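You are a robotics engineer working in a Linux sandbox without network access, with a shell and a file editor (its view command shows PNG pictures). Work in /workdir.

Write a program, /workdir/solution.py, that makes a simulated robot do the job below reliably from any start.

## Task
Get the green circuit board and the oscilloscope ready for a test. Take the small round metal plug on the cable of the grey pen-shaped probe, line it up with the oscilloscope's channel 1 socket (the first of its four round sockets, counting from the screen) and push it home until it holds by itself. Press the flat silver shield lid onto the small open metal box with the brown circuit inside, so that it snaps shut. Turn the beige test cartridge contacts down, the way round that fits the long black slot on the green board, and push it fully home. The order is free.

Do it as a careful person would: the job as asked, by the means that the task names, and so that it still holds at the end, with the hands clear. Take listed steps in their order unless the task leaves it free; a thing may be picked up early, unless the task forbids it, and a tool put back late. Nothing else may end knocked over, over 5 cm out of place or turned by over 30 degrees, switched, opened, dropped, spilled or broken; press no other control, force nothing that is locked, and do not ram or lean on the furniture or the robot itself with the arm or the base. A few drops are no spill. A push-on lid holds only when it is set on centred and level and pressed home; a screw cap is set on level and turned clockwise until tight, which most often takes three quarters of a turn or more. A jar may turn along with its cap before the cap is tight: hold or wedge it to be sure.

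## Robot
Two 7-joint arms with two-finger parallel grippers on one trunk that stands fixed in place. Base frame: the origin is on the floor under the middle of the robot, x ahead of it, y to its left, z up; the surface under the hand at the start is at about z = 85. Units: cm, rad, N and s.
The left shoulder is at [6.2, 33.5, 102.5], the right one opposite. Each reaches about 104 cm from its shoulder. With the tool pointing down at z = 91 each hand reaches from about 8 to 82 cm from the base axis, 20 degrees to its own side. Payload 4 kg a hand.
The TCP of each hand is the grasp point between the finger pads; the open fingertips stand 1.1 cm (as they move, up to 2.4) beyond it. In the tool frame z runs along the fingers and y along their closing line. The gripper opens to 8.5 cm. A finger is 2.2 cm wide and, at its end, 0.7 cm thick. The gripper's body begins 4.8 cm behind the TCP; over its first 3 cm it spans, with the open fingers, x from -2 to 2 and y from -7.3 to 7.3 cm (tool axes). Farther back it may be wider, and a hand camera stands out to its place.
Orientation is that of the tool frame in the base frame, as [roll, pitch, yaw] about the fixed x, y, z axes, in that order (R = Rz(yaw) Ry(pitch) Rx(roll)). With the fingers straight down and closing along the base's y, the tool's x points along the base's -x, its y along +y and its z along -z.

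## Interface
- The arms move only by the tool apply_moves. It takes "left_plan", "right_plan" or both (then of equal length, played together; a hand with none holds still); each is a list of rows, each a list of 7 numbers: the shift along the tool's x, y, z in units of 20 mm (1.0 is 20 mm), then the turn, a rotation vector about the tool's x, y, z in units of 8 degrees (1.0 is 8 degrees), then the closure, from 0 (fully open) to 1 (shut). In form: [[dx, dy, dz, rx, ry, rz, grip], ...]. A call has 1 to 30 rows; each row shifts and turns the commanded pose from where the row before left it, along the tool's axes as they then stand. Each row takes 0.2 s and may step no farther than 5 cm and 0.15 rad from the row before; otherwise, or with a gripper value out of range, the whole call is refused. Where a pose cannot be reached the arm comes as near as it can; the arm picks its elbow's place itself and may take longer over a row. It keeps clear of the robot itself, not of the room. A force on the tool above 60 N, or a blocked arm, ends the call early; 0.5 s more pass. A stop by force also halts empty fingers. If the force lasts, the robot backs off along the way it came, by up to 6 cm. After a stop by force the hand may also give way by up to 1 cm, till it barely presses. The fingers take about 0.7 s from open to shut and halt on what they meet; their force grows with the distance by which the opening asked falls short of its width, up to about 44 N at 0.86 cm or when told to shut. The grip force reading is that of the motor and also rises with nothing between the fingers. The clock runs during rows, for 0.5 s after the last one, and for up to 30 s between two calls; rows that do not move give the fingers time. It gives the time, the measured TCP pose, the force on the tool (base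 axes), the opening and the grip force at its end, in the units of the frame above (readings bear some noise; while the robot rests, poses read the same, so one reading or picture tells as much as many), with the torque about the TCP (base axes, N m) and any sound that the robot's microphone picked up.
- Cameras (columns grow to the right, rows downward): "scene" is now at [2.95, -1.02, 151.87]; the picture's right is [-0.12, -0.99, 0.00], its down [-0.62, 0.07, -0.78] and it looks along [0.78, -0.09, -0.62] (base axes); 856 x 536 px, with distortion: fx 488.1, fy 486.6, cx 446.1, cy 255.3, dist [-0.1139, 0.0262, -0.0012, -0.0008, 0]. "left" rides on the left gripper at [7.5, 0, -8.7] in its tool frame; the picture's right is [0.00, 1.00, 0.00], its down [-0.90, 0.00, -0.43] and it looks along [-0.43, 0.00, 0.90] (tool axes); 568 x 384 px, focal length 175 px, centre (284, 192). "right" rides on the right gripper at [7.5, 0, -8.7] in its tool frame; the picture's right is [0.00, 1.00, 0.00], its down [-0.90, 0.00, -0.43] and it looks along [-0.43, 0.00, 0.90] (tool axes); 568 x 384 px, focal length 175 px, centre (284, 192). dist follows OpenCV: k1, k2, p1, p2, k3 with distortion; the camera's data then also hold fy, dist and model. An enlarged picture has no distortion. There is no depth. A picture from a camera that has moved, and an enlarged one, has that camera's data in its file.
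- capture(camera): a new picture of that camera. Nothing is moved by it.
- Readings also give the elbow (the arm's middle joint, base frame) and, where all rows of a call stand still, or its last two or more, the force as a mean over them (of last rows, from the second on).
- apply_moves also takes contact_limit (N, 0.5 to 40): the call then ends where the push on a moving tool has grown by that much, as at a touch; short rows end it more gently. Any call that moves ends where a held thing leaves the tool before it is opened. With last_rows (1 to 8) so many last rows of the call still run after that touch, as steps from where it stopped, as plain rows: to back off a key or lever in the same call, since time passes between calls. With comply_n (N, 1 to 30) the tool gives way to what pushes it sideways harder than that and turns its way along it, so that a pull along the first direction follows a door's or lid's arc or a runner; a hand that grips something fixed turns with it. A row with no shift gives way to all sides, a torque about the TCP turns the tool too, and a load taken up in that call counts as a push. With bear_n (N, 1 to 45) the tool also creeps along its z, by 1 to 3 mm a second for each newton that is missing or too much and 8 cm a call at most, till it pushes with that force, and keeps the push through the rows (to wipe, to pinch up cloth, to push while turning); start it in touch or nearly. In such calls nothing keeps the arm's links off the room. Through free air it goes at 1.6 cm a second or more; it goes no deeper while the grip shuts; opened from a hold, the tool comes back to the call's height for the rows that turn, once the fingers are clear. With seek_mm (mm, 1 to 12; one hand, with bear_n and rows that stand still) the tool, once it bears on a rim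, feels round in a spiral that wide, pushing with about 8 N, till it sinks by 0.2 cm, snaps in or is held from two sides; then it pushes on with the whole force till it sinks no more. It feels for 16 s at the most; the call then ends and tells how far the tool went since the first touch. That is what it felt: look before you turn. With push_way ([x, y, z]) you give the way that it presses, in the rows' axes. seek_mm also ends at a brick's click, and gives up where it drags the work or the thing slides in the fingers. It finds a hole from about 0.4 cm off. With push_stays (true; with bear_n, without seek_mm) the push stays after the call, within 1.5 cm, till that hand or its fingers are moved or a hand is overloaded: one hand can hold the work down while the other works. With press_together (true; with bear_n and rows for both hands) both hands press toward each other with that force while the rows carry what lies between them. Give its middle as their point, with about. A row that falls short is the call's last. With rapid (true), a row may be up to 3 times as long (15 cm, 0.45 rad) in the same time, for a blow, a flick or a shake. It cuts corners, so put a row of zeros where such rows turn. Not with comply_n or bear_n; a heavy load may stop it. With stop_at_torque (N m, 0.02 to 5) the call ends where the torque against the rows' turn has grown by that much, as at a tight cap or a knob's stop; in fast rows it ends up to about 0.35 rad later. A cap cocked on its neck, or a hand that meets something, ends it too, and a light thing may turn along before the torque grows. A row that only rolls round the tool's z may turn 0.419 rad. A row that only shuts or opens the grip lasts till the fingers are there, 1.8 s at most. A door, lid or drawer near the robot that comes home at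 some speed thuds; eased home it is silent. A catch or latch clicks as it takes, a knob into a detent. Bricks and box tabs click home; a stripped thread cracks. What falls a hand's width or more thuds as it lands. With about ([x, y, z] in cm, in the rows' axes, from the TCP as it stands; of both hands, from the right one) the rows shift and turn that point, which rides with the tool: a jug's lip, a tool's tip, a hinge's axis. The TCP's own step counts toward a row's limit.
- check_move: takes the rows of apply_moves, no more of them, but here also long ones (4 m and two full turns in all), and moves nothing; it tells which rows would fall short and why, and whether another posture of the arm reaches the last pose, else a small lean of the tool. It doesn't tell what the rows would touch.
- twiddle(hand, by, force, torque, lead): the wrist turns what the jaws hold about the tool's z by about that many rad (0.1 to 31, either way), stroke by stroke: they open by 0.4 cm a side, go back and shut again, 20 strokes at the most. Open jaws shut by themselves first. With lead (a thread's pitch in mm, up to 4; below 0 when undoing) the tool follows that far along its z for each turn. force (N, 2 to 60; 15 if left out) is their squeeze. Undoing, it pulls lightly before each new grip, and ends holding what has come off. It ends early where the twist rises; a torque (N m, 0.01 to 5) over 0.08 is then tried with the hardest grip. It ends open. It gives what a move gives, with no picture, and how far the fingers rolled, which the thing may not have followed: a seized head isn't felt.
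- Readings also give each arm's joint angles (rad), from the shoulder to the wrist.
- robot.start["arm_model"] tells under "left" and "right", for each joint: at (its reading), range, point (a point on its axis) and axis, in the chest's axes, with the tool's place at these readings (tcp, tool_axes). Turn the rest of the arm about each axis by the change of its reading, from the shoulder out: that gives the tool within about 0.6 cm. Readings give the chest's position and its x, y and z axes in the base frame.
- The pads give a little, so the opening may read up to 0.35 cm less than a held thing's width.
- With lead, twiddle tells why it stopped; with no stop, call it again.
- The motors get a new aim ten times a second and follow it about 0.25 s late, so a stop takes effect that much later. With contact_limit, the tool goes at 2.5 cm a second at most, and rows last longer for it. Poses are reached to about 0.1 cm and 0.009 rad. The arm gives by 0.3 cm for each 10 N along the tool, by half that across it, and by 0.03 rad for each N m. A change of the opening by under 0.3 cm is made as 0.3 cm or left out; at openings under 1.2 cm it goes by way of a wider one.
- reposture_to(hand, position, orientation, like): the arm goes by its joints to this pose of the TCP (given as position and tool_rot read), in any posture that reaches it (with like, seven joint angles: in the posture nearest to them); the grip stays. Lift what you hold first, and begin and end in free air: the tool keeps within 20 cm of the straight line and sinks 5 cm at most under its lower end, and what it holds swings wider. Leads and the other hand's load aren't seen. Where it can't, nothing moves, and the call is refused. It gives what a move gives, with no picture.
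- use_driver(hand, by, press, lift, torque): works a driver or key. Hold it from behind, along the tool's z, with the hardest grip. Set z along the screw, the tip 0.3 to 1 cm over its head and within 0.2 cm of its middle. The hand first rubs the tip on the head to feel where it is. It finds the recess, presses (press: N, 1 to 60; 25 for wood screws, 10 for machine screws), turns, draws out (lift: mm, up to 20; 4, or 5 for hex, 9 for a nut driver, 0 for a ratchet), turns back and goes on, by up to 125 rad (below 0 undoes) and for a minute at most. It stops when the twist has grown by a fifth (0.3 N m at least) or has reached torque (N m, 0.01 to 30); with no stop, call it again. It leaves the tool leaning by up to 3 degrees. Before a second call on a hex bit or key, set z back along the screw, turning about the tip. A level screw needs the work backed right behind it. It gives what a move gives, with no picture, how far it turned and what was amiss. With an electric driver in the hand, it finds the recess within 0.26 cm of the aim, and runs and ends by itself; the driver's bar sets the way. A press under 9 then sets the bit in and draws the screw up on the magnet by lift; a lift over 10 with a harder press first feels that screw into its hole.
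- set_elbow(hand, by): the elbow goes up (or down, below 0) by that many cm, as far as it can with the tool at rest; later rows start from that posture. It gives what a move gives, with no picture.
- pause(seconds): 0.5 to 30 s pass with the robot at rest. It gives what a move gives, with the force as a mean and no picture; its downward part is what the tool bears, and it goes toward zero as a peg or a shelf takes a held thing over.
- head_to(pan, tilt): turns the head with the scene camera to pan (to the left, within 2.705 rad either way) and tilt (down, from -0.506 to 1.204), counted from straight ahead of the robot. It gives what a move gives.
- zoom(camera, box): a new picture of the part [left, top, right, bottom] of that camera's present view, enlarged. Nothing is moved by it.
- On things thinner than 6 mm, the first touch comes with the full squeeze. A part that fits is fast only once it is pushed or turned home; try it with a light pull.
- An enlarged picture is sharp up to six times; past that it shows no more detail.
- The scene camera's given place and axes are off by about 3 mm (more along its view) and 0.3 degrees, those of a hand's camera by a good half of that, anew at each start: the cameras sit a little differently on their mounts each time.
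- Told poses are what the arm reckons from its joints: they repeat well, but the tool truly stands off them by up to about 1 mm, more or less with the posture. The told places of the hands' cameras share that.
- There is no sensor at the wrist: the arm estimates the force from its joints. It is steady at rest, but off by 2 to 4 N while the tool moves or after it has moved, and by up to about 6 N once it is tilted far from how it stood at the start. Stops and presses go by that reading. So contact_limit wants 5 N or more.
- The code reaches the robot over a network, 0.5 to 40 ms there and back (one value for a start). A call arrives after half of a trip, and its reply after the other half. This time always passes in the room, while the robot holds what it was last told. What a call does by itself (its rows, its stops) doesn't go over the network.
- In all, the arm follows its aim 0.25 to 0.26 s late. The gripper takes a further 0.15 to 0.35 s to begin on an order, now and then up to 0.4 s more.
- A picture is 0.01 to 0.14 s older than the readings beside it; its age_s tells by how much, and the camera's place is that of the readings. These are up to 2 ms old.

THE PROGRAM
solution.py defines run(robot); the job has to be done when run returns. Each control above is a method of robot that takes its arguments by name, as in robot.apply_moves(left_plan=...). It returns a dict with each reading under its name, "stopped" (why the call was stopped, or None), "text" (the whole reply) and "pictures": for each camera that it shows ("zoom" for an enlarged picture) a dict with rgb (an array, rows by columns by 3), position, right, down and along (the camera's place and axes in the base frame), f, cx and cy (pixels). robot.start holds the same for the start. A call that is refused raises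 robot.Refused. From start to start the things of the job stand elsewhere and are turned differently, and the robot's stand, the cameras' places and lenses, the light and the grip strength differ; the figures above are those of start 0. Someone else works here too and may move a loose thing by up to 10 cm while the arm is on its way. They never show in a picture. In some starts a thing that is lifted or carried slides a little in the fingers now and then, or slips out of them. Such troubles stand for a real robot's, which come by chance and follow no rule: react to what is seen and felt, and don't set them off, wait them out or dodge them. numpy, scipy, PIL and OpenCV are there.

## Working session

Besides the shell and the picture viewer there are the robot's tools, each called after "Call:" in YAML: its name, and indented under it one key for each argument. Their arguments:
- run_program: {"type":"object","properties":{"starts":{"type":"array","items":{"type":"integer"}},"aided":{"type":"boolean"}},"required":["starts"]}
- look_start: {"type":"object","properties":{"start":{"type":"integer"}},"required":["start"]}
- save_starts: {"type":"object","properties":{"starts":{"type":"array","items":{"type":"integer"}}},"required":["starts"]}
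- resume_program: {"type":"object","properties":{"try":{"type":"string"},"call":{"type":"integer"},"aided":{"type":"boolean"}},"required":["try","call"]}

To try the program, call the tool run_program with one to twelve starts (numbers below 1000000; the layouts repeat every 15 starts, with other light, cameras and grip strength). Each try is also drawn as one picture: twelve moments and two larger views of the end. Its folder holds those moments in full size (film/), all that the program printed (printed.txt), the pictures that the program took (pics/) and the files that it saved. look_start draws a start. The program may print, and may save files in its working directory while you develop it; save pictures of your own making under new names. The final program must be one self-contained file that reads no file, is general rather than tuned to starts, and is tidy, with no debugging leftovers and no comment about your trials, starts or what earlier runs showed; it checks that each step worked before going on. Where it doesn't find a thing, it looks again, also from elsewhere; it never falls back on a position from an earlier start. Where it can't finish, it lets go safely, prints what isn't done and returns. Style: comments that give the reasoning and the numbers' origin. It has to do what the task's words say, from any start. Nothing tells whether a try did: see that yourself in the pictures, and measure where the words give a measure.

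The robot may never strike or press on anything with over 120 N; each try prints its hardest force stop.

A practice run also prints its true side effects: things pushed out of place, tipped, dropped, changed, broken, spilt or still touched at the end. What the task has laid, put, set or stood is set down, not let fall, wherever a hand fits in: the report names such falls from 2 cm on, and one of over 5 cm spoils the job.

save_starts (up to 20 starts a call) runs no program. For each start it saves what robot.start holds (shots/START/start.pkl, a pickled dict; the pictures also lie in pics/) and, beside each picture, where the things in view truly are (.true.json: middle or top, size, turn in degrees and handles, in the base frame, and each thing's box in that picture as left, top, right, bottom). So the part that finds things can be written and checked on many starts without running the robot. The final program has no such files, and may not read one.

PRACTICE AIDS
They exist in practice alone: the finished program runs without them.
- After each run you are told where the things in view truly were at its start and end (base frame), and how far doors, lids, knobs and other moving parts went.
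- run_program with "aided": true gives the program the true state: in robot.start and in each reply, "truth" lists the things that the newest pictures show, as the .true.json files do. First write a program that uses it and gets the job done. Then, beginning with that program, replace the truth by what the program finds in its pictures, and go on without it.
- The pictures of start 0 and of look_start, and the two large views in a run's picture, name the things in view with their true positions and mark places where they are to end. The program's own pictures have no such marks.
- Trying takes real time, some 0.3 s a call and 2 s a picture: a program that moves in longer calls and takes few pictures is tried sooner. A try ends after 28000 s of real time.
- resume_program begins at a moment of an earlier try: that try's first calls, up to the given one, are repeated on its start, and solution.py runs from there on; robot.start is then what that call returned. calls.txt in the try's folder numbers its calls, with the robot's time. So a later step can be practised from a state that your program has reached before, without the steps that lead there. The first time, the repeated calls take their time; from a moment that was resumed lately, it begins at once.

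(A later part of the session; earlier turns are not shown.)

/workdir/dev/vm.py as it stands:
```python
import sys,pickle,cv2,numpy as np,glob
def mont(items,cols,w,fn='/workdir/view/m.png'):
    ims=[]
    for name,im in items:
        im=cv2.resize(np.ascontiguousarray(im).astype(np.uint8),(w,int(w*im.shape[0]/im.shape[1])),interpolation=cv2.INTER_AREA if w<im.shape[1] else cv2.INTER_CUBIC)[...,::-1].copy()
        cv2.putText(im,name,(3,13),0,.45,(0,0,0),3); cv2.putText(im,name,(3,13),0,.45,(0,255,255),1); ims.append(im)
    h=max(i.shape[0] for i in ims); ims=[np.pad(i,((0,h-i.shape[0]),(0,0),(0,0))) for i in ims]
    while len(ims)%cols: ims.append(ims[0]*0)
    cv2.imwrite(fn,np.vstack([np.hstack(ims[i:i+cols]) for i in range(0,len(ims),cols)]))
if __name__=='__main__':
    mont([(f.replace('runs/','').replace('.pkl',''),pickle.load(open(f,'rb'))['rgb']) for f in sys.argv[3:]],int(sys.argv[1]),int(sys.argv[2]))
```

Call:
run_program:
  starts: [15,16,17,20,21,22,24,26,27,28,29]
  aided: true

```text
start 15: the program ran to its end; ended at 64 s after 49 calls; force stops 0; side effects: none; picture: runs/018_start15/film.png
truly, at the start (base frame, cm): probe plug middle [71.3, -54.0, 85.7], turned -90.0 degrees; oscilloscope middle [96.7, 7.8, 94.3], turned -90.0 degrees; modulator box middle [64.5, 37.0, 86.4], turned -173.0 degrees; circuit board middle [57.8, 4.2, 86.3], turned -84.0 degrees; scrap tin middle [48.5, -14.0, 87.0], turned -90.0 degrees
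truly, at the end (base frame, cm): probe plug middle [71.3, -54.0, 85.7], turned -90.0 degrees; oscilloscope middle [96.7, 7.8, 94.3], turned -90.0 degrees; modulator box middle [64.5, 37.0, 86.4], turned -173.0 degrees; circuit board middle [57.8, 4.2, 86.3], turned -84.0 degrees; flux brush middle [59.8, -61.0, 86.0], turned 0.0 degrees; solder wick spool middle [75.0, -50.5, 85.4], turned -90.0 degrees; probe cable middle [58.8, -47.8, 85.2]; insulating tape middle [76.0, -61.0, 85.9], turned -90.0 degrees; cotton swab middle [67.4, -66.6, 85.2], turned -71.0 degrees; oscilloscope probe middle [67.6, -41.0, 85.5], turned 0.0 degrees; cotton swab middle [68.8, -67.0, 85.2], turned -78.0 degrees; cotton swab middle [70.2, -67.6, 85.2], turned -87.0 degrees; new capacitor middle [80.1, -53.5, 85.5], turned 180.0 degrees; new capacitor middle [80.2, -50.8, 85.5], turned 162.0 degrees; new capacitor middle [80.1, -48.4, 85.5], turned -171.0 degrees; new capacitor middle [80.1, -45.6, 85.5], turned 171.0 degrees
truly, parts that move: board power switch slides from 0 (shut) to 5 (open) mm: 0 at the start, 0 to 0 on the way, 0 at the end; channel switch slides from 0 (shut) to 4 (open) mm: -0 at the start, -0 to -0 on the way, -0 at the end; output button slides from 0 (shut) to 2 (open) mm: -0 at the start, -0 to -0 on the way, -0 at the end; voltage dial turns from 0 (shut) to 270 (open) degrees: 0 at the start, 0 to 0 on the way, 0 at the end; reset button slides from 0 (shut) to 2 (open) mm: -0 at the start, -0 to -0 on the way, -0 at the end; volts knob turns from 0 (shut) to 270 (open) degrees: 0 at the start, 0 to 0 on the way, 0 at the end; timebase knob turns from 0 (shut) to 270 (open) degrees: 0 at the start, 0 to 0 on the way, 0 at the end; auto button slides from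 0 (shut) to 2 (open) mm: -0 at the start, -0 to -0 on the way, -0 at the end

start 16: the program ran to its end; ended at 66 s after 49 calls; force stops 0; side effects: none; picture: runs/018_start16/film.png
truly, at the start (base frame, cm): probe plug middle [71.3, -54.0, 85.7], turned -90.0 degrees; oscilloscope middle [96.7, 7.8, 94.3], turned -90.0 degrees; modulator box middle [52.3, 31.7, 86.4], turned 60.0 degrees; circuit board middle [66.7, 5.6, 86.3], turned -90.0 degrees; scrap tin middle [48.5, -14.0, 87.0], turned -90.0 degrees; reset button middle [56.5, -1.7, 86.7], slid to -0.0 (shut 0.0, open 0.2); pulled capacitor middle [54.6, 16.8, 85.5], turned 105.0 degrees; board power switch middle [56.6, 13.3, 87.3], slid to 0.0 (shut 0.0, open 0.5); pulled capacitor middle [56.0, 19.9, 85.5], turned -56.0 degrees
truly, at the end (base frame, cm): probe plug middle [71.3, -54.0, 85.7], turned -90.0 degrees; oscilloscope middle [96.7, 7.8, 94.3], turned -90.0 degrees; modulator box middle [52.3, 31.7, 86.4], turned 60.0 degrees; circuit board middle [66.7, 5.6, 86.3], turned -90.0 degrees; flux brush middle [59.8, -61.0, 86.0], turned 0.0 degrees; solder wick spool middle [75.0, -50.5, 85.4], turned -90.0 degrees; probe cable middle [58.8, -47.8, 85.2]; insulating tape middle [76.0, -61.0, 85.9], turned -90.0 degrees; oscilloscope probe middle [67.6, -41.0, 85.5], turned 0.0 degrees; cotton swab middle [67.4, -66.6, 85.2], turned -71.0 degrees; cotton swab middle [68.8, -67.0, 85.2], turned -78.0 degrees; cotton swab middle [70.2, -67.6, 85.2], turned -87.0 degrees; new capacitor middle [80.1, -53.5, 85.5], turned 180.0 degrees; new capacitor middle [80.2, -50.8, 85.5], turned 162.0 degrees; new capacitor middle [80.1, -48.4, 85.5], turned -171.0 degrees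; new capacitor middle [80.1, -45.6, 85.5], turned 171.0 degrees
truly, parts that move: reset button slides from 0 (shut) to 2 (open) mm: -0 at the start, -0 to -0 on the way, -0 at the end; board power switch slides from 0 (shut) to 5 (open) mm: 0 at the start, 0 to 0 on the way, 0 at the end; channel switch slides from 0 (shut) to 4 (open) mm: 0 at the start, 0 to 0 on the way, 0 at the end; output button slides from 0 (shut) to 2 (open) mm: -0 at the start, -0 to -0 on the way, -0 at the end; voltage dial turns from 0 (shut) to 270 (open) degrees: 0 at the start, 0 to 0 on the way, 0 at the end; extractor switch turns from 0 (shut) to 24 (open) degrees: -0 at the start, -0 to -0 on the way, -0 at the end; volts knob turns from 0 (shut) to 270 (open) degrees: 0 at the start, 0 to 0 on the way, 0 at the end; timebase knob turns from 0 (shut) to 270 (open) degrees: 0 at the start, 0 to 0 on the way, 0 at the end

start 17: the program ran to its end; ended at 64 s after 49 calls; force stops 0; side effects: none; picture: runs/018_start17/film.png
truly, at the start (base frame, cm): probe plug middle [71.3, -59.0, 85.7], turned -90.0 degrees; oscilloscope middle [96.7, 2.8, 94.3], turned -90.0 degrees; modulator box middle [63.5, 29.4, 86.4], turned -178.0 degrees; circuit board middle [66.7, 0.6, 86.3], turned -90.0 degrees; scrap tin middle [48.5, -19.0, 87.0], turned -90.0 degrees; reset button middle [56.5, -6.7, 86.7], slid to -0.0 (shut 0.0, open 0.2); board power switch middle [56.6, 8.3, 87.3], slid to 0.0 (shut 0.0, open 0.5)
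truly, at the end (base frame, cm): probe plug middle [71.3, -59.0, 85.7], turned -90.0 degrees; oscilloscope middle [96.7, 2.8, 94.3], turned -90.0 degrees; modulator box middle [63.5, 29.4, 86.4], turned -178.0 degrees; circuit board middle [66.7, 0.6, 86.3], turned -90.0 degrees; flux brush middle [59.8, -66.0, 86.0], turned 0.0 degrees; solder wick spool middle [75.0, -55.5, 85.4], turned -90.0 degrees; probe cable middle [58.8, -52.8, 85.2]; insulating tape middle [76.0, -66.0, 85.9], turned -90.0 degrees; cotton swab middle [67.4, -71.6, 85.2], turned -71.0 degrees; oscilloscope probe middle [67.6, -46.0, 85.5], turned 0.0 degrees; cotton swab middle [68.8, -72.0, 85.2], turned -78.0 degrees; cotton swab middle [70.2, -72.6, 85.2], turned -87.0 degrees; new capacitor middle [80.1, -58.5, 85.5], turned 180.0 degrees; new capacitor middle [80.2, -55.8, 85.5], turned 162.0 degrees; new capacitor middle [80.1, -53.4, 85.5], turned -171.0 degrees; new capacitor middle [80.1, -50.6, 85.5], turned 171.0 degrees
truly, parts that move: reset button slides from 0 (shut) to 2 (open) mm: -0 at the start, -0 to -0 on the way, -0 at the end; board power switch slides from 0 (shut) to 5 (open) mm: 0 at the start, 0 to 0 on the way, 0 at the end; channel switch slides from 0 (shut) to 4 (open) mm: 0 at the start, 0 to 0 on the way, 0 at the end; voltage dial turns from 0 (shut) to 270 (open) degrees: 0 at the start, 0 to 0 on the way, 0 at the end; extractor switch turns from 0 (shut) to 24 (open) degrees: -0 at the start, -0 to -0 on the way, -0 at the end; meter dial turns from 0 (shut) to 270 (open) degrees: 0 at the start, 0 to 0 on the way, 0 at the end; volts knob turns from 0 (shut) to 270 (open) degrees: 0 at the start, 0 to 0 on the way, 0 at the end; timebase knob turns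 from 0 (shut) to 270 (open) degrees: 0 at the start, 0 to 0 on the way, 0 at the end

start 20: the program ran to its end; ended at 64 s after 49 calls; force stops 0; side effects: none; picture: runs/018_start20/film.png
truly, at the start (base frame, cm): probe plug middle [71.3, -59.0, 85.7], turned -90.0 degrees; oscilloscope middle [96.7, 2.8, 94.3], turned -90.0 degrees; modulator box middle [64.0, 28.6, 86.4], turned 46.0 degrees; circuit board middle [66.7, 0.6, 86.3], turned -90.0 degrees; scrap tin middle [48.5, -19.0, 87.0], turned -90.0 degrees
truly, at the end (base frame, cm): probe plug middle [71.3, -59.0, 85.7], turned -90.0 degrees; oscilloscope middle [96.7, 2.8, 94.3], turned -90.0 degrees; modulator box middle [64.0, 28.6, 86.4], turned 46.0 degrees; circuit board middle [66.7, 0.6, 86.3], turned -90.0 degrees; flux brush middle [59.8, -66.0, 86.0], turned 0.0 degrees; solder wick spool middle [75.0, -55.5, 85.4], turned -90.0 degrees; probe cable middle [58.8, -52.8, 85.2]; insulating tape middle [76.0, -66.0, 85.9], turned -90.0 degrees; cotton swab middle [67.4, -71.6, 85.2], turned -71.0 degrees; oscilloscope probe middle [67.6, -46.0, 85.5], turned 0.0 degrees; cotton swab middle [68.8, -72.0, 85.2], turned -78.0 degrees; cotton swab middle [70.2, -72.6, 85.2], turned -87.0 degrees; new capacitor middle [80.1, -58.5, 85.5], turned 180.0 degrees; new capacitor middle [80.2, -55.8, 85.5], turned 162.0 degrees; new capacitor middle [80.1, -53.4, 85.5], turned -171.0 degrees; new capacitor middle [80.1, -50.6, 85.5], turned 171.0 degrees
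truly, parts that move: board power switch slides from 0 (shut) to 5 (open) mm: 0 at the start, 0 to 0 on the way, 0 at the end; channel switch slides from 0 (shut) to 4 (open) mm: 0 at the start, 0 to 0 on the way, 0 at the end; output button slides from 0 (shut) to 2 (open) mm: -0 at the start, -0 to -0 on the way, -0 at the end; oscilloscope power button slides from 0 (shut) to 2 (open) mm: -0 at the start, -0 to -0 on the way, -0 at the end; voltage dial turns from 0 (shut) to 270 (open) degrees: 0 at the start, 0 to 0 on the way, 0 at the end; power supply switch turns from 0 (shut) to 24 (open) degrees: -0 at the start, -0 to -0 on the way, -0 at the end; extractor switch turns from 0 (shut) to 24 (open) degrees: -0 at the start, -0 to -0 on the way, -0 at the end; meter dial turns from 0 (shut) to 270 (open) degrees: 0 at the start, 0 to 0 on the way, 0 at the end

start 21: the program ran to its end; ended at 65 s after 49 calls; force stops 0; side effects: none; picture: runs/018_start21/film.png
truly, at the start (base frame, cm): probe plug middle [71.3, -54.0, 85.7], turned -90.0 degrees; oscilloscope middle [96.7, 7.8, 94.3], turned -90.0 degrees; modulator box middle [63.5, 26.3, 86.4], turned 177.0 degrees; circuit board middle [66.7, 5.6, 86.3], turned -90.0 degrees; scrap tin middle [48.5, -14.0, 87.0], turned -90.0 degrees
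truly, at the end (base frame, cm): probe plug middle [71.3, -54.0, 85.7], turned -90.0 degrees; oscilloscope middle [96.7, 7.8, 94.3], turned -90.0 degrees; modulator box middle [63.5, 26.3, 86.4], turned 177.0 degrees; circuit board middle [66.7, 5.6, 86.3], turned -90.0 degrees; flux brush middle [59.8, -61.0, 86.0], turned 0.0 degrees; solder wick spool middle [75.0, -50.5, 85.4], turned -90.0 degrees; probe cable middle [58.8, -47.8, 85.2]; insulating tape middle [76.0, -61.0, 85.9], turned -90.0 degrees; cotton swab middle [67.4, -66.6, 85.2], turned -71.0 degrees; oscilloscope probe middle [67.6, -41.0, 85.5], turned 0.0 degrees; cotton swab middle [68.8, -67.0, 85.2], turned -78.0 degrees; cotton swab middle [70.2, -67.6, 85.2], turned -87.0 degrees; new capacitor middle [80.1, -53.5, 85.5], turned 180.0 degrees; new capacitor middle [80.2, -50.8, 85.5], turned 162.0 degrees; new capacitor middle [80.1, -48.4, 85.5], turned -171.0 degrees; new capacitor middle [80.1, -45.6, 85.5], turned 171.0 degrees
truly, parts that move: channel switch slides from 0 (shut) to 4 (open) mm: 0 at the start, 0 to 0 on the way, 0 at the end; board power switch slides from 0 (shut) to 5 (open) mm: 0 at the start, 0 to 0 on the way, 0 at the end; output button slides from 0 (shut) to 2 (open) mm: -0 at the start, -0 to -0 on the way, -0 at the end; voltage dial turns from 0 (shut) to 270 (open) degrees: 0 at the start, 0 to 0 on the way, 0 at the end; power supply switch turns from 0 (shut) to 24 (open) degrees: -0 at the start, -0 to -0 on the way, -0 at the end; extractor switch turns from 0 (shut) to 24 (open) degrees: -0 at the start, -0 to -0 on the way, -0 at the end; reset button slides from 0 (shut) to 2 (open) mm: -0 at the start, -0 to -0 on the way, -0 at the end; timebase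 knob turns from 0 (shut) to 270 (open) degrees: 0 at the start, 0 to 0 on the way, 0 at the end

start 22: the program ran to its end; ended at 64 s after 49 calls; force stops 0; side effects: none; picture: runs/018_start22/film.png
truly, at the start (base frame, cm): probe plug middle [71.3, -54.0, 85.7], turned -90.0 degrees; oscilloscope middle [96.6, 7.8, 94.3], turned -90.0 degrees; modulator box middle [51.4, 37.1, 86.4], turned -51.0 degrees; circuit board middle [66.7, 5.6, 86.3], turned -90.0 degrees; scrap tin middle [48.5, -14.0, 87.0], turned -90.0 degrees; board power switch middle [56.6, 13.3, 87.3], slid to 0.0 (shut 0.0, open 0.5)
truly, at the end (base frame, cm): probe plug middle [71.3, -54.0, 85.7], turned -90.0 degrees; oscilloscope middle [96.6, 7.8, 94.3], turned -90.0 degrees; modulator box middle [51.4, 37.1, 86.4], turned -51.0 degrees; circuit board middle [66.7, 5.6, 86.3], turned -90.0 degrees; flux brush middle [59.8, -61.0, 86.0], turned 0.0 degrees; solder wick spool middle [75.0, -50.5, 85.4], turned -90.0 degrees; probe cable middle [58.9, -47.8, 85.2]; insulating tape middle [76.0, -61.0, 85.9], turned -90.0 degrees; cotton swab middle [67.4, -66.6, 85.2], turned -71.0 degrees; oscilloscope probe middle [67.6, -41.0, 85.5], turned 0.0 degrees; cotton swab middle [68.8, -67.0, 85.2], turned -78.0 degrees; cotton swab middle [70.2, -67.6, 85.2], turned -87.0 degrees; new capacitor middle [80.1, -53.5, 85.5], turned 180.0 degrees; new capacitor middle [80.2, -50.8, 85.5], turned 162.0 degrees; new capacitor middle [80.2, -48.4, 85.5], turned -171.0 degrees; new capacitor middle [80.2, -45.6, 85.5], turned 171.0 degrees
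truly, parts that move: board power switch slides from 0 (shut) to 5 (open) mm: 0 at the start, 0 to 0 on the way, 0 at the end; channel switch slides from 0 (shut) to 4 (open) mm: 0 at the start, 0 to 0 on the way, 0 at the end; output button slides from 0 (shut) to 2 (open) mm: -0 at the start, -0 to -0 on the way, -0 at the end; oscilloscope power button slides from 0 (shut) to 2 (open) mm: -0 at the start, -0 to -0 on the way, -0 at the end; voltage dial turns from 0 (shut) to 270 (open) degrees: 0 at the start, 0 to 0 on the way, 0 at the end; extractor switch turns from 0 (shut) to 24 (open) degrees: -0 at the start, -0 to -0 on the way, -0 at the end; reset button slides from 0 (shut) to 2 (open) mm: -0 at the start, -0 to -0 on the way, -0 at the end; volts knob turns from 0 (shut) to 270 (open) degrees: 0 at the start, 0 to 0 on the way, 0 at the end

start 24: the program ran to its end; ended at 63 s after 49 calls; force stops 0; side effects: none; picture: runs/018_start24/film.png
truly, at the start (base frame, cm): probe plug middle [71.3, -54.0, 85.7], turned -90.0 degrees; oscilloscope middle [96.7, 7.8, 94.3], turned -90.0 degrees; modulator box middle [65.1, 37.3, 86.4], turned -142.0 degrees; circuit board middle [66.7, 5.6, 86.3], turned -90.0 degrees; scrap tin middle [48.5, -14.0, 87.0], turned -90.0 degrees
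truly, at the end (base frame, cm): probe plug middle [71.3, -54.0, 85.7], turned -90.0 degrees; oscilloscope middle [96.7, 7.8, 94.3], turned -90.0 degrees; modulator box middle [65.1, 37.3, 86.4], turned -142.0 degrees; circuit board middle [66.7, 5.6, 86.3], turned -90.0 degrees; flux brush middle [59.8, -61.0, 86.0], turned 0.0 degrees; solder wick spool middle [75.0, -50.5, 85.4], turned -90.0 degrees; probe cable middle [58.8, -47.8, 85.2]; insulating tape middle [76.0, -61.0, 85.9], turned -90.0 degrees; cotton swab middle [67.4, -66.6, 85.2], turned -71.0 degrees; oscilloscope probe middle [67.6, -41.0, 85.5], turned 0.0 degrees; cotton swab middle [68.8, -67.0, 85.2], turned -78.0 degrees; cotton swab middle [70.2, -67.6, 85.2], turned -87.0 degrees; new capacitor middle [80.1, -53.5, 85.5], turned 180.0 degrees; new capacitor middle [80.2, -50.8, 85.5], turned 162.0 degrees; new capacitor middle [80.1, -48.4, 85.5], turned -171.0 degrees; new capacitor middle [80.1, -45.6, 85.5], turned 171.0 degrees
truly, parts that move: channel switch slides from 0 (shut) to 4 (open) mm: 0 at the start, 0 to 0 on the way, 0 at the end; board power switch slides from 0 (shut) to 5 (open) mm: 0 at the start, 0 to 0 on the way, 0 at the end; output button slides from 0 (shut) to 2 (open) mm: -0 at the start, -0 to -0 on the way, -0 at the end; voltage dial turns from 0 (shut) to 270 (open) degrees: 0 at the start, 0 to 0 on the way, 0 at the end; reset button slides from 0 (shut) to 2 (open) mm: -0 at the start, -0 to -0 on the way, -0 at the end; volts knob turns from 0 (shut) to 270 (open) degrees: 0 at the start, 0 to 0 on the way, 0 at the end; trigger level knob turns from 0 (shut) to 270 (open) degrees: 135 at the start, 135 to 135 on the way, 135 at the end; timebase knob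 turns from 0 (shut) to 270 (open) degrees: 0 at the start, 0 to 0 on the way, 0 at the end

start 26: the program ran to its end; ended at 64 s after 49 calls; force stops 0; side effects: none; picture: runs/018_start26/film.png
truly, at the start (base frame, cm): probe plug middle [71.3, -49.0, 85.7], turned -90.0 degrees; oscilloscope middle [96.7, 12.8, 94.3], turned -90.0 degrees; modulator box middle [52.2, 29.8, 86.4], turned 14.0 degrees; circuit board middle [69.8, 8.7, 86.3], turned -89.0 degrees; scrap tin middle [48.5, -9.0, 87.0], turned -90.0 degrees; reset button middle [59.7, 1.2, 86.7], slid to -0.0 (shut 0.0, open 0.2)
truly, at the end (base frame, cm): probe plug middle [71.3, -49.0, 85.7], turned -90.0 degrees; oscilloscope middle [96.7, 12.8, 94.3], turned -90.0 degrees; modulator box middle [52.2, 29.8, 86.4], turned 14.0 degrees; circuit board middle [69.8, 8.7, 86.3], turned -89.0 degrees; flux brush middle [59.8, -56.0, 86.0], turned 0.0 degrees; solder wick spool middle [75.0, -45.5, 85.4], turned -90.0 degrees; probe cable middle [58.8, -42.8, 85.2]; insulating tape middle [76.0, -56.0, 85.9], turned -90.0 degrees; cotton swab middle [67.4, -61.6, 85.2], turned -71.0 degrees; oscilloscope probe middle [67.6, -36.0, 85.5], turned 0.0 degrees; cotton swab middle [68.8, -62.0, 85.2], turned -78.0 degrees; cotton swab middle [70.2, -62.6, 85.2], turned -87.0 degrees; new capacitor middle [80.1, -48.5, 85.5], turned 180.0 degrees; new capacitor middle [80.2, -45.8, 85.5], turned 162.0 degrees; new capacitor middle [80.1, -43.4, 85.5], turned -171.0 degrees; new capacitor middle [80.1, -40.6, 85.5], turned 171.0 degrees
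truly, parts that move: reset button slides from 0 (shut) to 2 (open) mm: -0 at the start, -0 to -0 on the way, -0 at the end; board power switch slides from 0 (shut) to 5 (open) mm: 0 at the start, 0 to 0 on the way, 0 at the end; channel switch slides from 0 (shut) to 4 (open) mm: 0 at the start, 0 to 0 on the way, 0 at the end; oscilloscope power button slides from 0 (shut) to 2 (open) mm: -0 at the start, -0 to -0 on the way, -0 at the end; output button slides from 0 (shut) to 2 (open) mm: -0 at the start, -0 to -0 on the way, -0 at the end; voltage dial turns from 0 (shut) to 270 (open) degrees: 0 at the start, 0 to 0 on the way, 0 at the end; volts knob turns from 0 (shut) to 270 (open) degrees: 0 at the start, 0 to 0 on the way, 0 at the end; timebase knob turns from 0 (shut) to 270 (open) degrees: 0 at the start, 0 to 0 on the way, 0 at the end

start 27: the program ran to its end; ended at 64 s after 49 calls; force stops 0; side effects: none; picture: runs/018_start27/film.png
truly, at the start (base frame, cm): probe plug middle [71.3, -54.0, 85.7], turned -90.0 degrees; oscilloscope middle [96.7, 7.8, 94.3], turned -90.0 degrees; modulator box middle [56.5, 33.9, 86.4], turned -31.0 degrees; circuit board middle [66.7, 5.6, 86.3], turned -90.0 degrees; scrap tin middle [48.5, -14.0, 87.0], turned -90.0 degrees
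truly, at the end (base frame, cm): probe plug middle [71.3, -54.0, 85.7], turned -90.0 degrees; oscilloscope middle [96.7, 7.8, 94.3], turned -90.0 degrees; modulator box middle [56.5, 33.9, 86.4], turned -31.0 degrees; circuit board middle [66.7, 5.6, 86.3], turned -90.0 degrees; flux brush middle [59.8, -61.0, 86.0], turned 0.0 degrees; solder wick spool middle [75.0, -50.5, 85.4], turned -90.0 degrees; probe cable middle [58.8, -47.8, 85.2]; insulating tape middle [76.0, -61.0, 85.9], turned -90.0 degrees; cotton swab middle [67.4, -66.6, 85.2], turned -71.0 degrees; oscilloscope probe middle [67.6, -41.0, 85.5], turned 0.0 degrees; cotton swab middle [68.8, -67.0, 85.2], turned -78.0 degrees; cotton swab middle [70.2, -67.6, 85.2], turned -87.0 degrees; new capacitor middle [80.1, -53.5, 85.5], turned 180.0 degrees; new capacitor middle [80.2, -50.8, 85.5], turned 162.0 degrees; new capacitor middle [80.1, -48.4, 85.5], turned -171.0 degrees; new capacitor middle [80.1, -45.6, 85.5], turned 171.0 degrees
truly, parts that move: channel switch slides from 0 (shut) to 4 (open) mm: 0 at the start, 0 to 0 on the way, 0 at the end; board power switch slides from 0 (shut) to 5 (open) mm: 0 at the start, 0 to 0 on the way, 0 at the end; output button slides from 0 (shut) to 2 (open) mm: -0 at the start, -0 to -0 on the way, -0 at the end; voltage dial turns from 0 (shut) to 270 (open) degrees: 0 at the start, 0 to 0 on the way, 0 at the end; extractor switch turns from 0 (shut) to 24 (open) degrees: -0 at the start, -0 to -0 on the way, -0 at the end; reset button slides from 0 (shut) to 2 (open) mm: -0 at the start, -0 to -0 on the way, -0 at the end; volts knob turns from 0 (shut) to 270 (open) degrees: 0 at the start, 0 to 0 on the way, 0 at the end; timebase knob turns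 from 0 (shut) to 270 (open) degrees: 0 at the start, 0 to 0 on the way, 0 at the end

start 28: the program ran to its end; ended at 61 s after 49 calls; force stops 0; side effects: none; picture: runs/018_start28/film.png
truly, at the start (base frame, cm): probe plug middle [71.3, -54.0, 85.7], turned -90.0 degrees; oscilloscope middle [96.7, 7.8, 94.3], turned -90.0 degrees; modulator box middle [59.2, 32.5, 86.4], turned -175.0 degrees; circuit board middle [71.4, 6.0, 86.3], turned 2.0 degrees; scrap tin middle [48.5, -14.0, 87.0], turned -90.0 degrees; power connector middle [51.0, 14.4, 86.2], turned -166.0 degrees
truly, at the end (base frame, cm): probe plug middle [71.3, -54.0, 85.7], turned -90.0 degrees; oscilloscope middle [96.7, 7.8, 94.3], turned -90.0 degrees; modulator box middle [59.2, 32.5, 86.4], turned -175.0 degrees; circuit board middle [71.4, 6.0, 86.3], turned 2.0 degrees; flux brush middle [59.8, -61.0, 86.0], turned 0.0 degrees; solder wick spool middle [75.0, -50.5, 85.4], turned -90.0 degrees; probe cable middle [58.8, -47.8, 85.2]; insulating tape middle [76.0, -61.0, 85.9], turned -90.0 degrees; cotton swab middle [67.4, -66.6, 85.2], turned -71.0 degrees; oscilloscope probe middle [67.6, -41.0, 85.5], turned 0.0 degrees; cotton swab middle [68.8, -67.0, 85.2], turned -78.0 degrees; cotton swab middle [70.2, -67.6, 85.2], turned -87.0 degrees; new capacitor middle [80.1, -53.5, 85.5], turned 180.0 degrees; new capacitor middle [80.2, -50.8, 85.5], turned 162.0 degrees; new capacitor middle [80.1, -48.4, 85.5], turned -171.0 degrees; new capacitor middle [80.1, -45.6, 85.5], turned 171.0 degrees
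truly, parts that move: channel switch slides from 0 (shut) to 4 (open) mm: 0 at the start, 0 to 0 on the way, 0 at the end; output button slides from 0 (shut) to 2 (open) mm: -0 at the start, -0 to -0 on the way, -0 at the end; voltage dial turns from 0 (shut) to 270 (open) degrees: 0 at the start, 0 to 0 on the way, 0 at the end; extractor switch turns from 0 (shut) to 24 (open) degrees: -0 at the start, -0 to -0 on the way, -0 at the end; volts knob turns from 0 (shut) to 270 (open) degrees: 0 at the start, 0 to 0 on the way, 0 at the end; timebase knob turns from 0 (shut) to 270 (open) degrees: 0 at the start, 0 to 0 on the way, 0 at the end; trigger level knob turns from 0 (shut) to 270 (open) degrees: 135 at the start, 135 to 135 on the way, 135 at the end; auto button slides from 0 (shut) to 2 (open) mm: -0 at the start, -0 to -0 on the way, -0 at the end

start 29: the program ran to its end; ended at 65 s after 49 calls; force stops 0; side effects: none; picture: runs/018_start29/film.png
truly, at the start (base frame, cm): probe plug middle [71.3, -54.0, 85.7], turned -90.0 degrees; oscilloscope middle [96.7, 7.8, 94.3], turned -90.0 degrees; modulator box middle [60.0, 27.6, 86.4], turned -25.0 degrees; circuit board middle [69.1, 4.2, 86.3], turned -86.0 degrees; scrap tin middle [48.5, -14.0, 87.0], turned -90.0 degrees; reset button middle [59.4, -3.8, 86.7], slid to -0.0 (shut 0.0, open 0.2); board power switch middle [58.5, 11.2, 87.3], slid to 0.0 (shut 0.0, open 0.5)
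truly, at the end (base frame, cm): probe plug middle [71.3, -54.0, 85.7], turned -90.0 degrees; oscilloscope middle [96.7, 7.8, 94.3], turned -90.0 degrees; modulator box middle [60.0, 27.6, 86.4], turned -25.0 degrees; circuit board middle [69.1, 4.2, 86.3], turned -86.0 degrees; flux brush middle [59.8, -61.0, 86.0], turned 0.0 degrees; solder wick spool middle [75.0, -50.5, 85.4], turned -90.0 degrees; probe cable middle [58.8, -47.8, 85.2]; insulating tape middle [76.0, -61.0, 85.9], turned -90.0 degrees; cotton swab middle [67.4, -66.6, 85.2], turned -71.0 degrees; oscilloscope probe middle [67.6, -41.0, 85.5], turned 0.0 degrees; cotton swab middle [68.8, -67.0, 85.2], turned -78.0 degrees; cotton swab middle [70.2, -67.6, 85.2], turned -87.0 degrees; new capacitor middle [80.1, -53.5, 85.5], turned 180.0 degrees; new capacitor middle [80.2, -50.8, 85.5], turned 162.0 degrees; new capacitor middle [80.1, -48.4, 85.5], turned -171.0 degrees; new capacitor middle [80.1, -45.6, 85.5], turned 171.0 degrees
truly, parts that move: reset button slides from 0 (shut) to 2 (open) mm: -0 at the start, -0 to -0 on the way, -0 at the end; board power switch slides from 0 (shut) to 5 (open) mm: 0 at the start, 0 to 0 on the way, 0 at the end; channel switch slides from 0 (shut) to 4 (open) mm: 0 at the start, 0 to 0 on the way, 0 at the end; output button slides from 0 (shut) to 2 (open) mm: -0 at the start, -0 to -0 on the way, -0 at the end; oscilloscope power button slides from 0 (shut) to 2 (open) mm: -0 at the start, -0 to -0 on the way, -0 at the end; voltage dial turns from 0 (shut) to 270 (open) degrees: 0 at the start, 0 to 0 on the way, 0 at the end; extractor switch turns from 0 (shut) to 24 (open) degrees: -0 at the start, -0 to -0 on the way, -0 at the end; timebase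 knob turns from 0 (shut) to 270 (open) degrees: 0 at the start, 0 to 0 on the way, 0 at the end
```

```bash
cd /workdir; cat runs/018*/printed.txt; python3 dev/vm.py 4 440 runs/01[78]*/v_tile2.pkl
```

```text
(no output)
```

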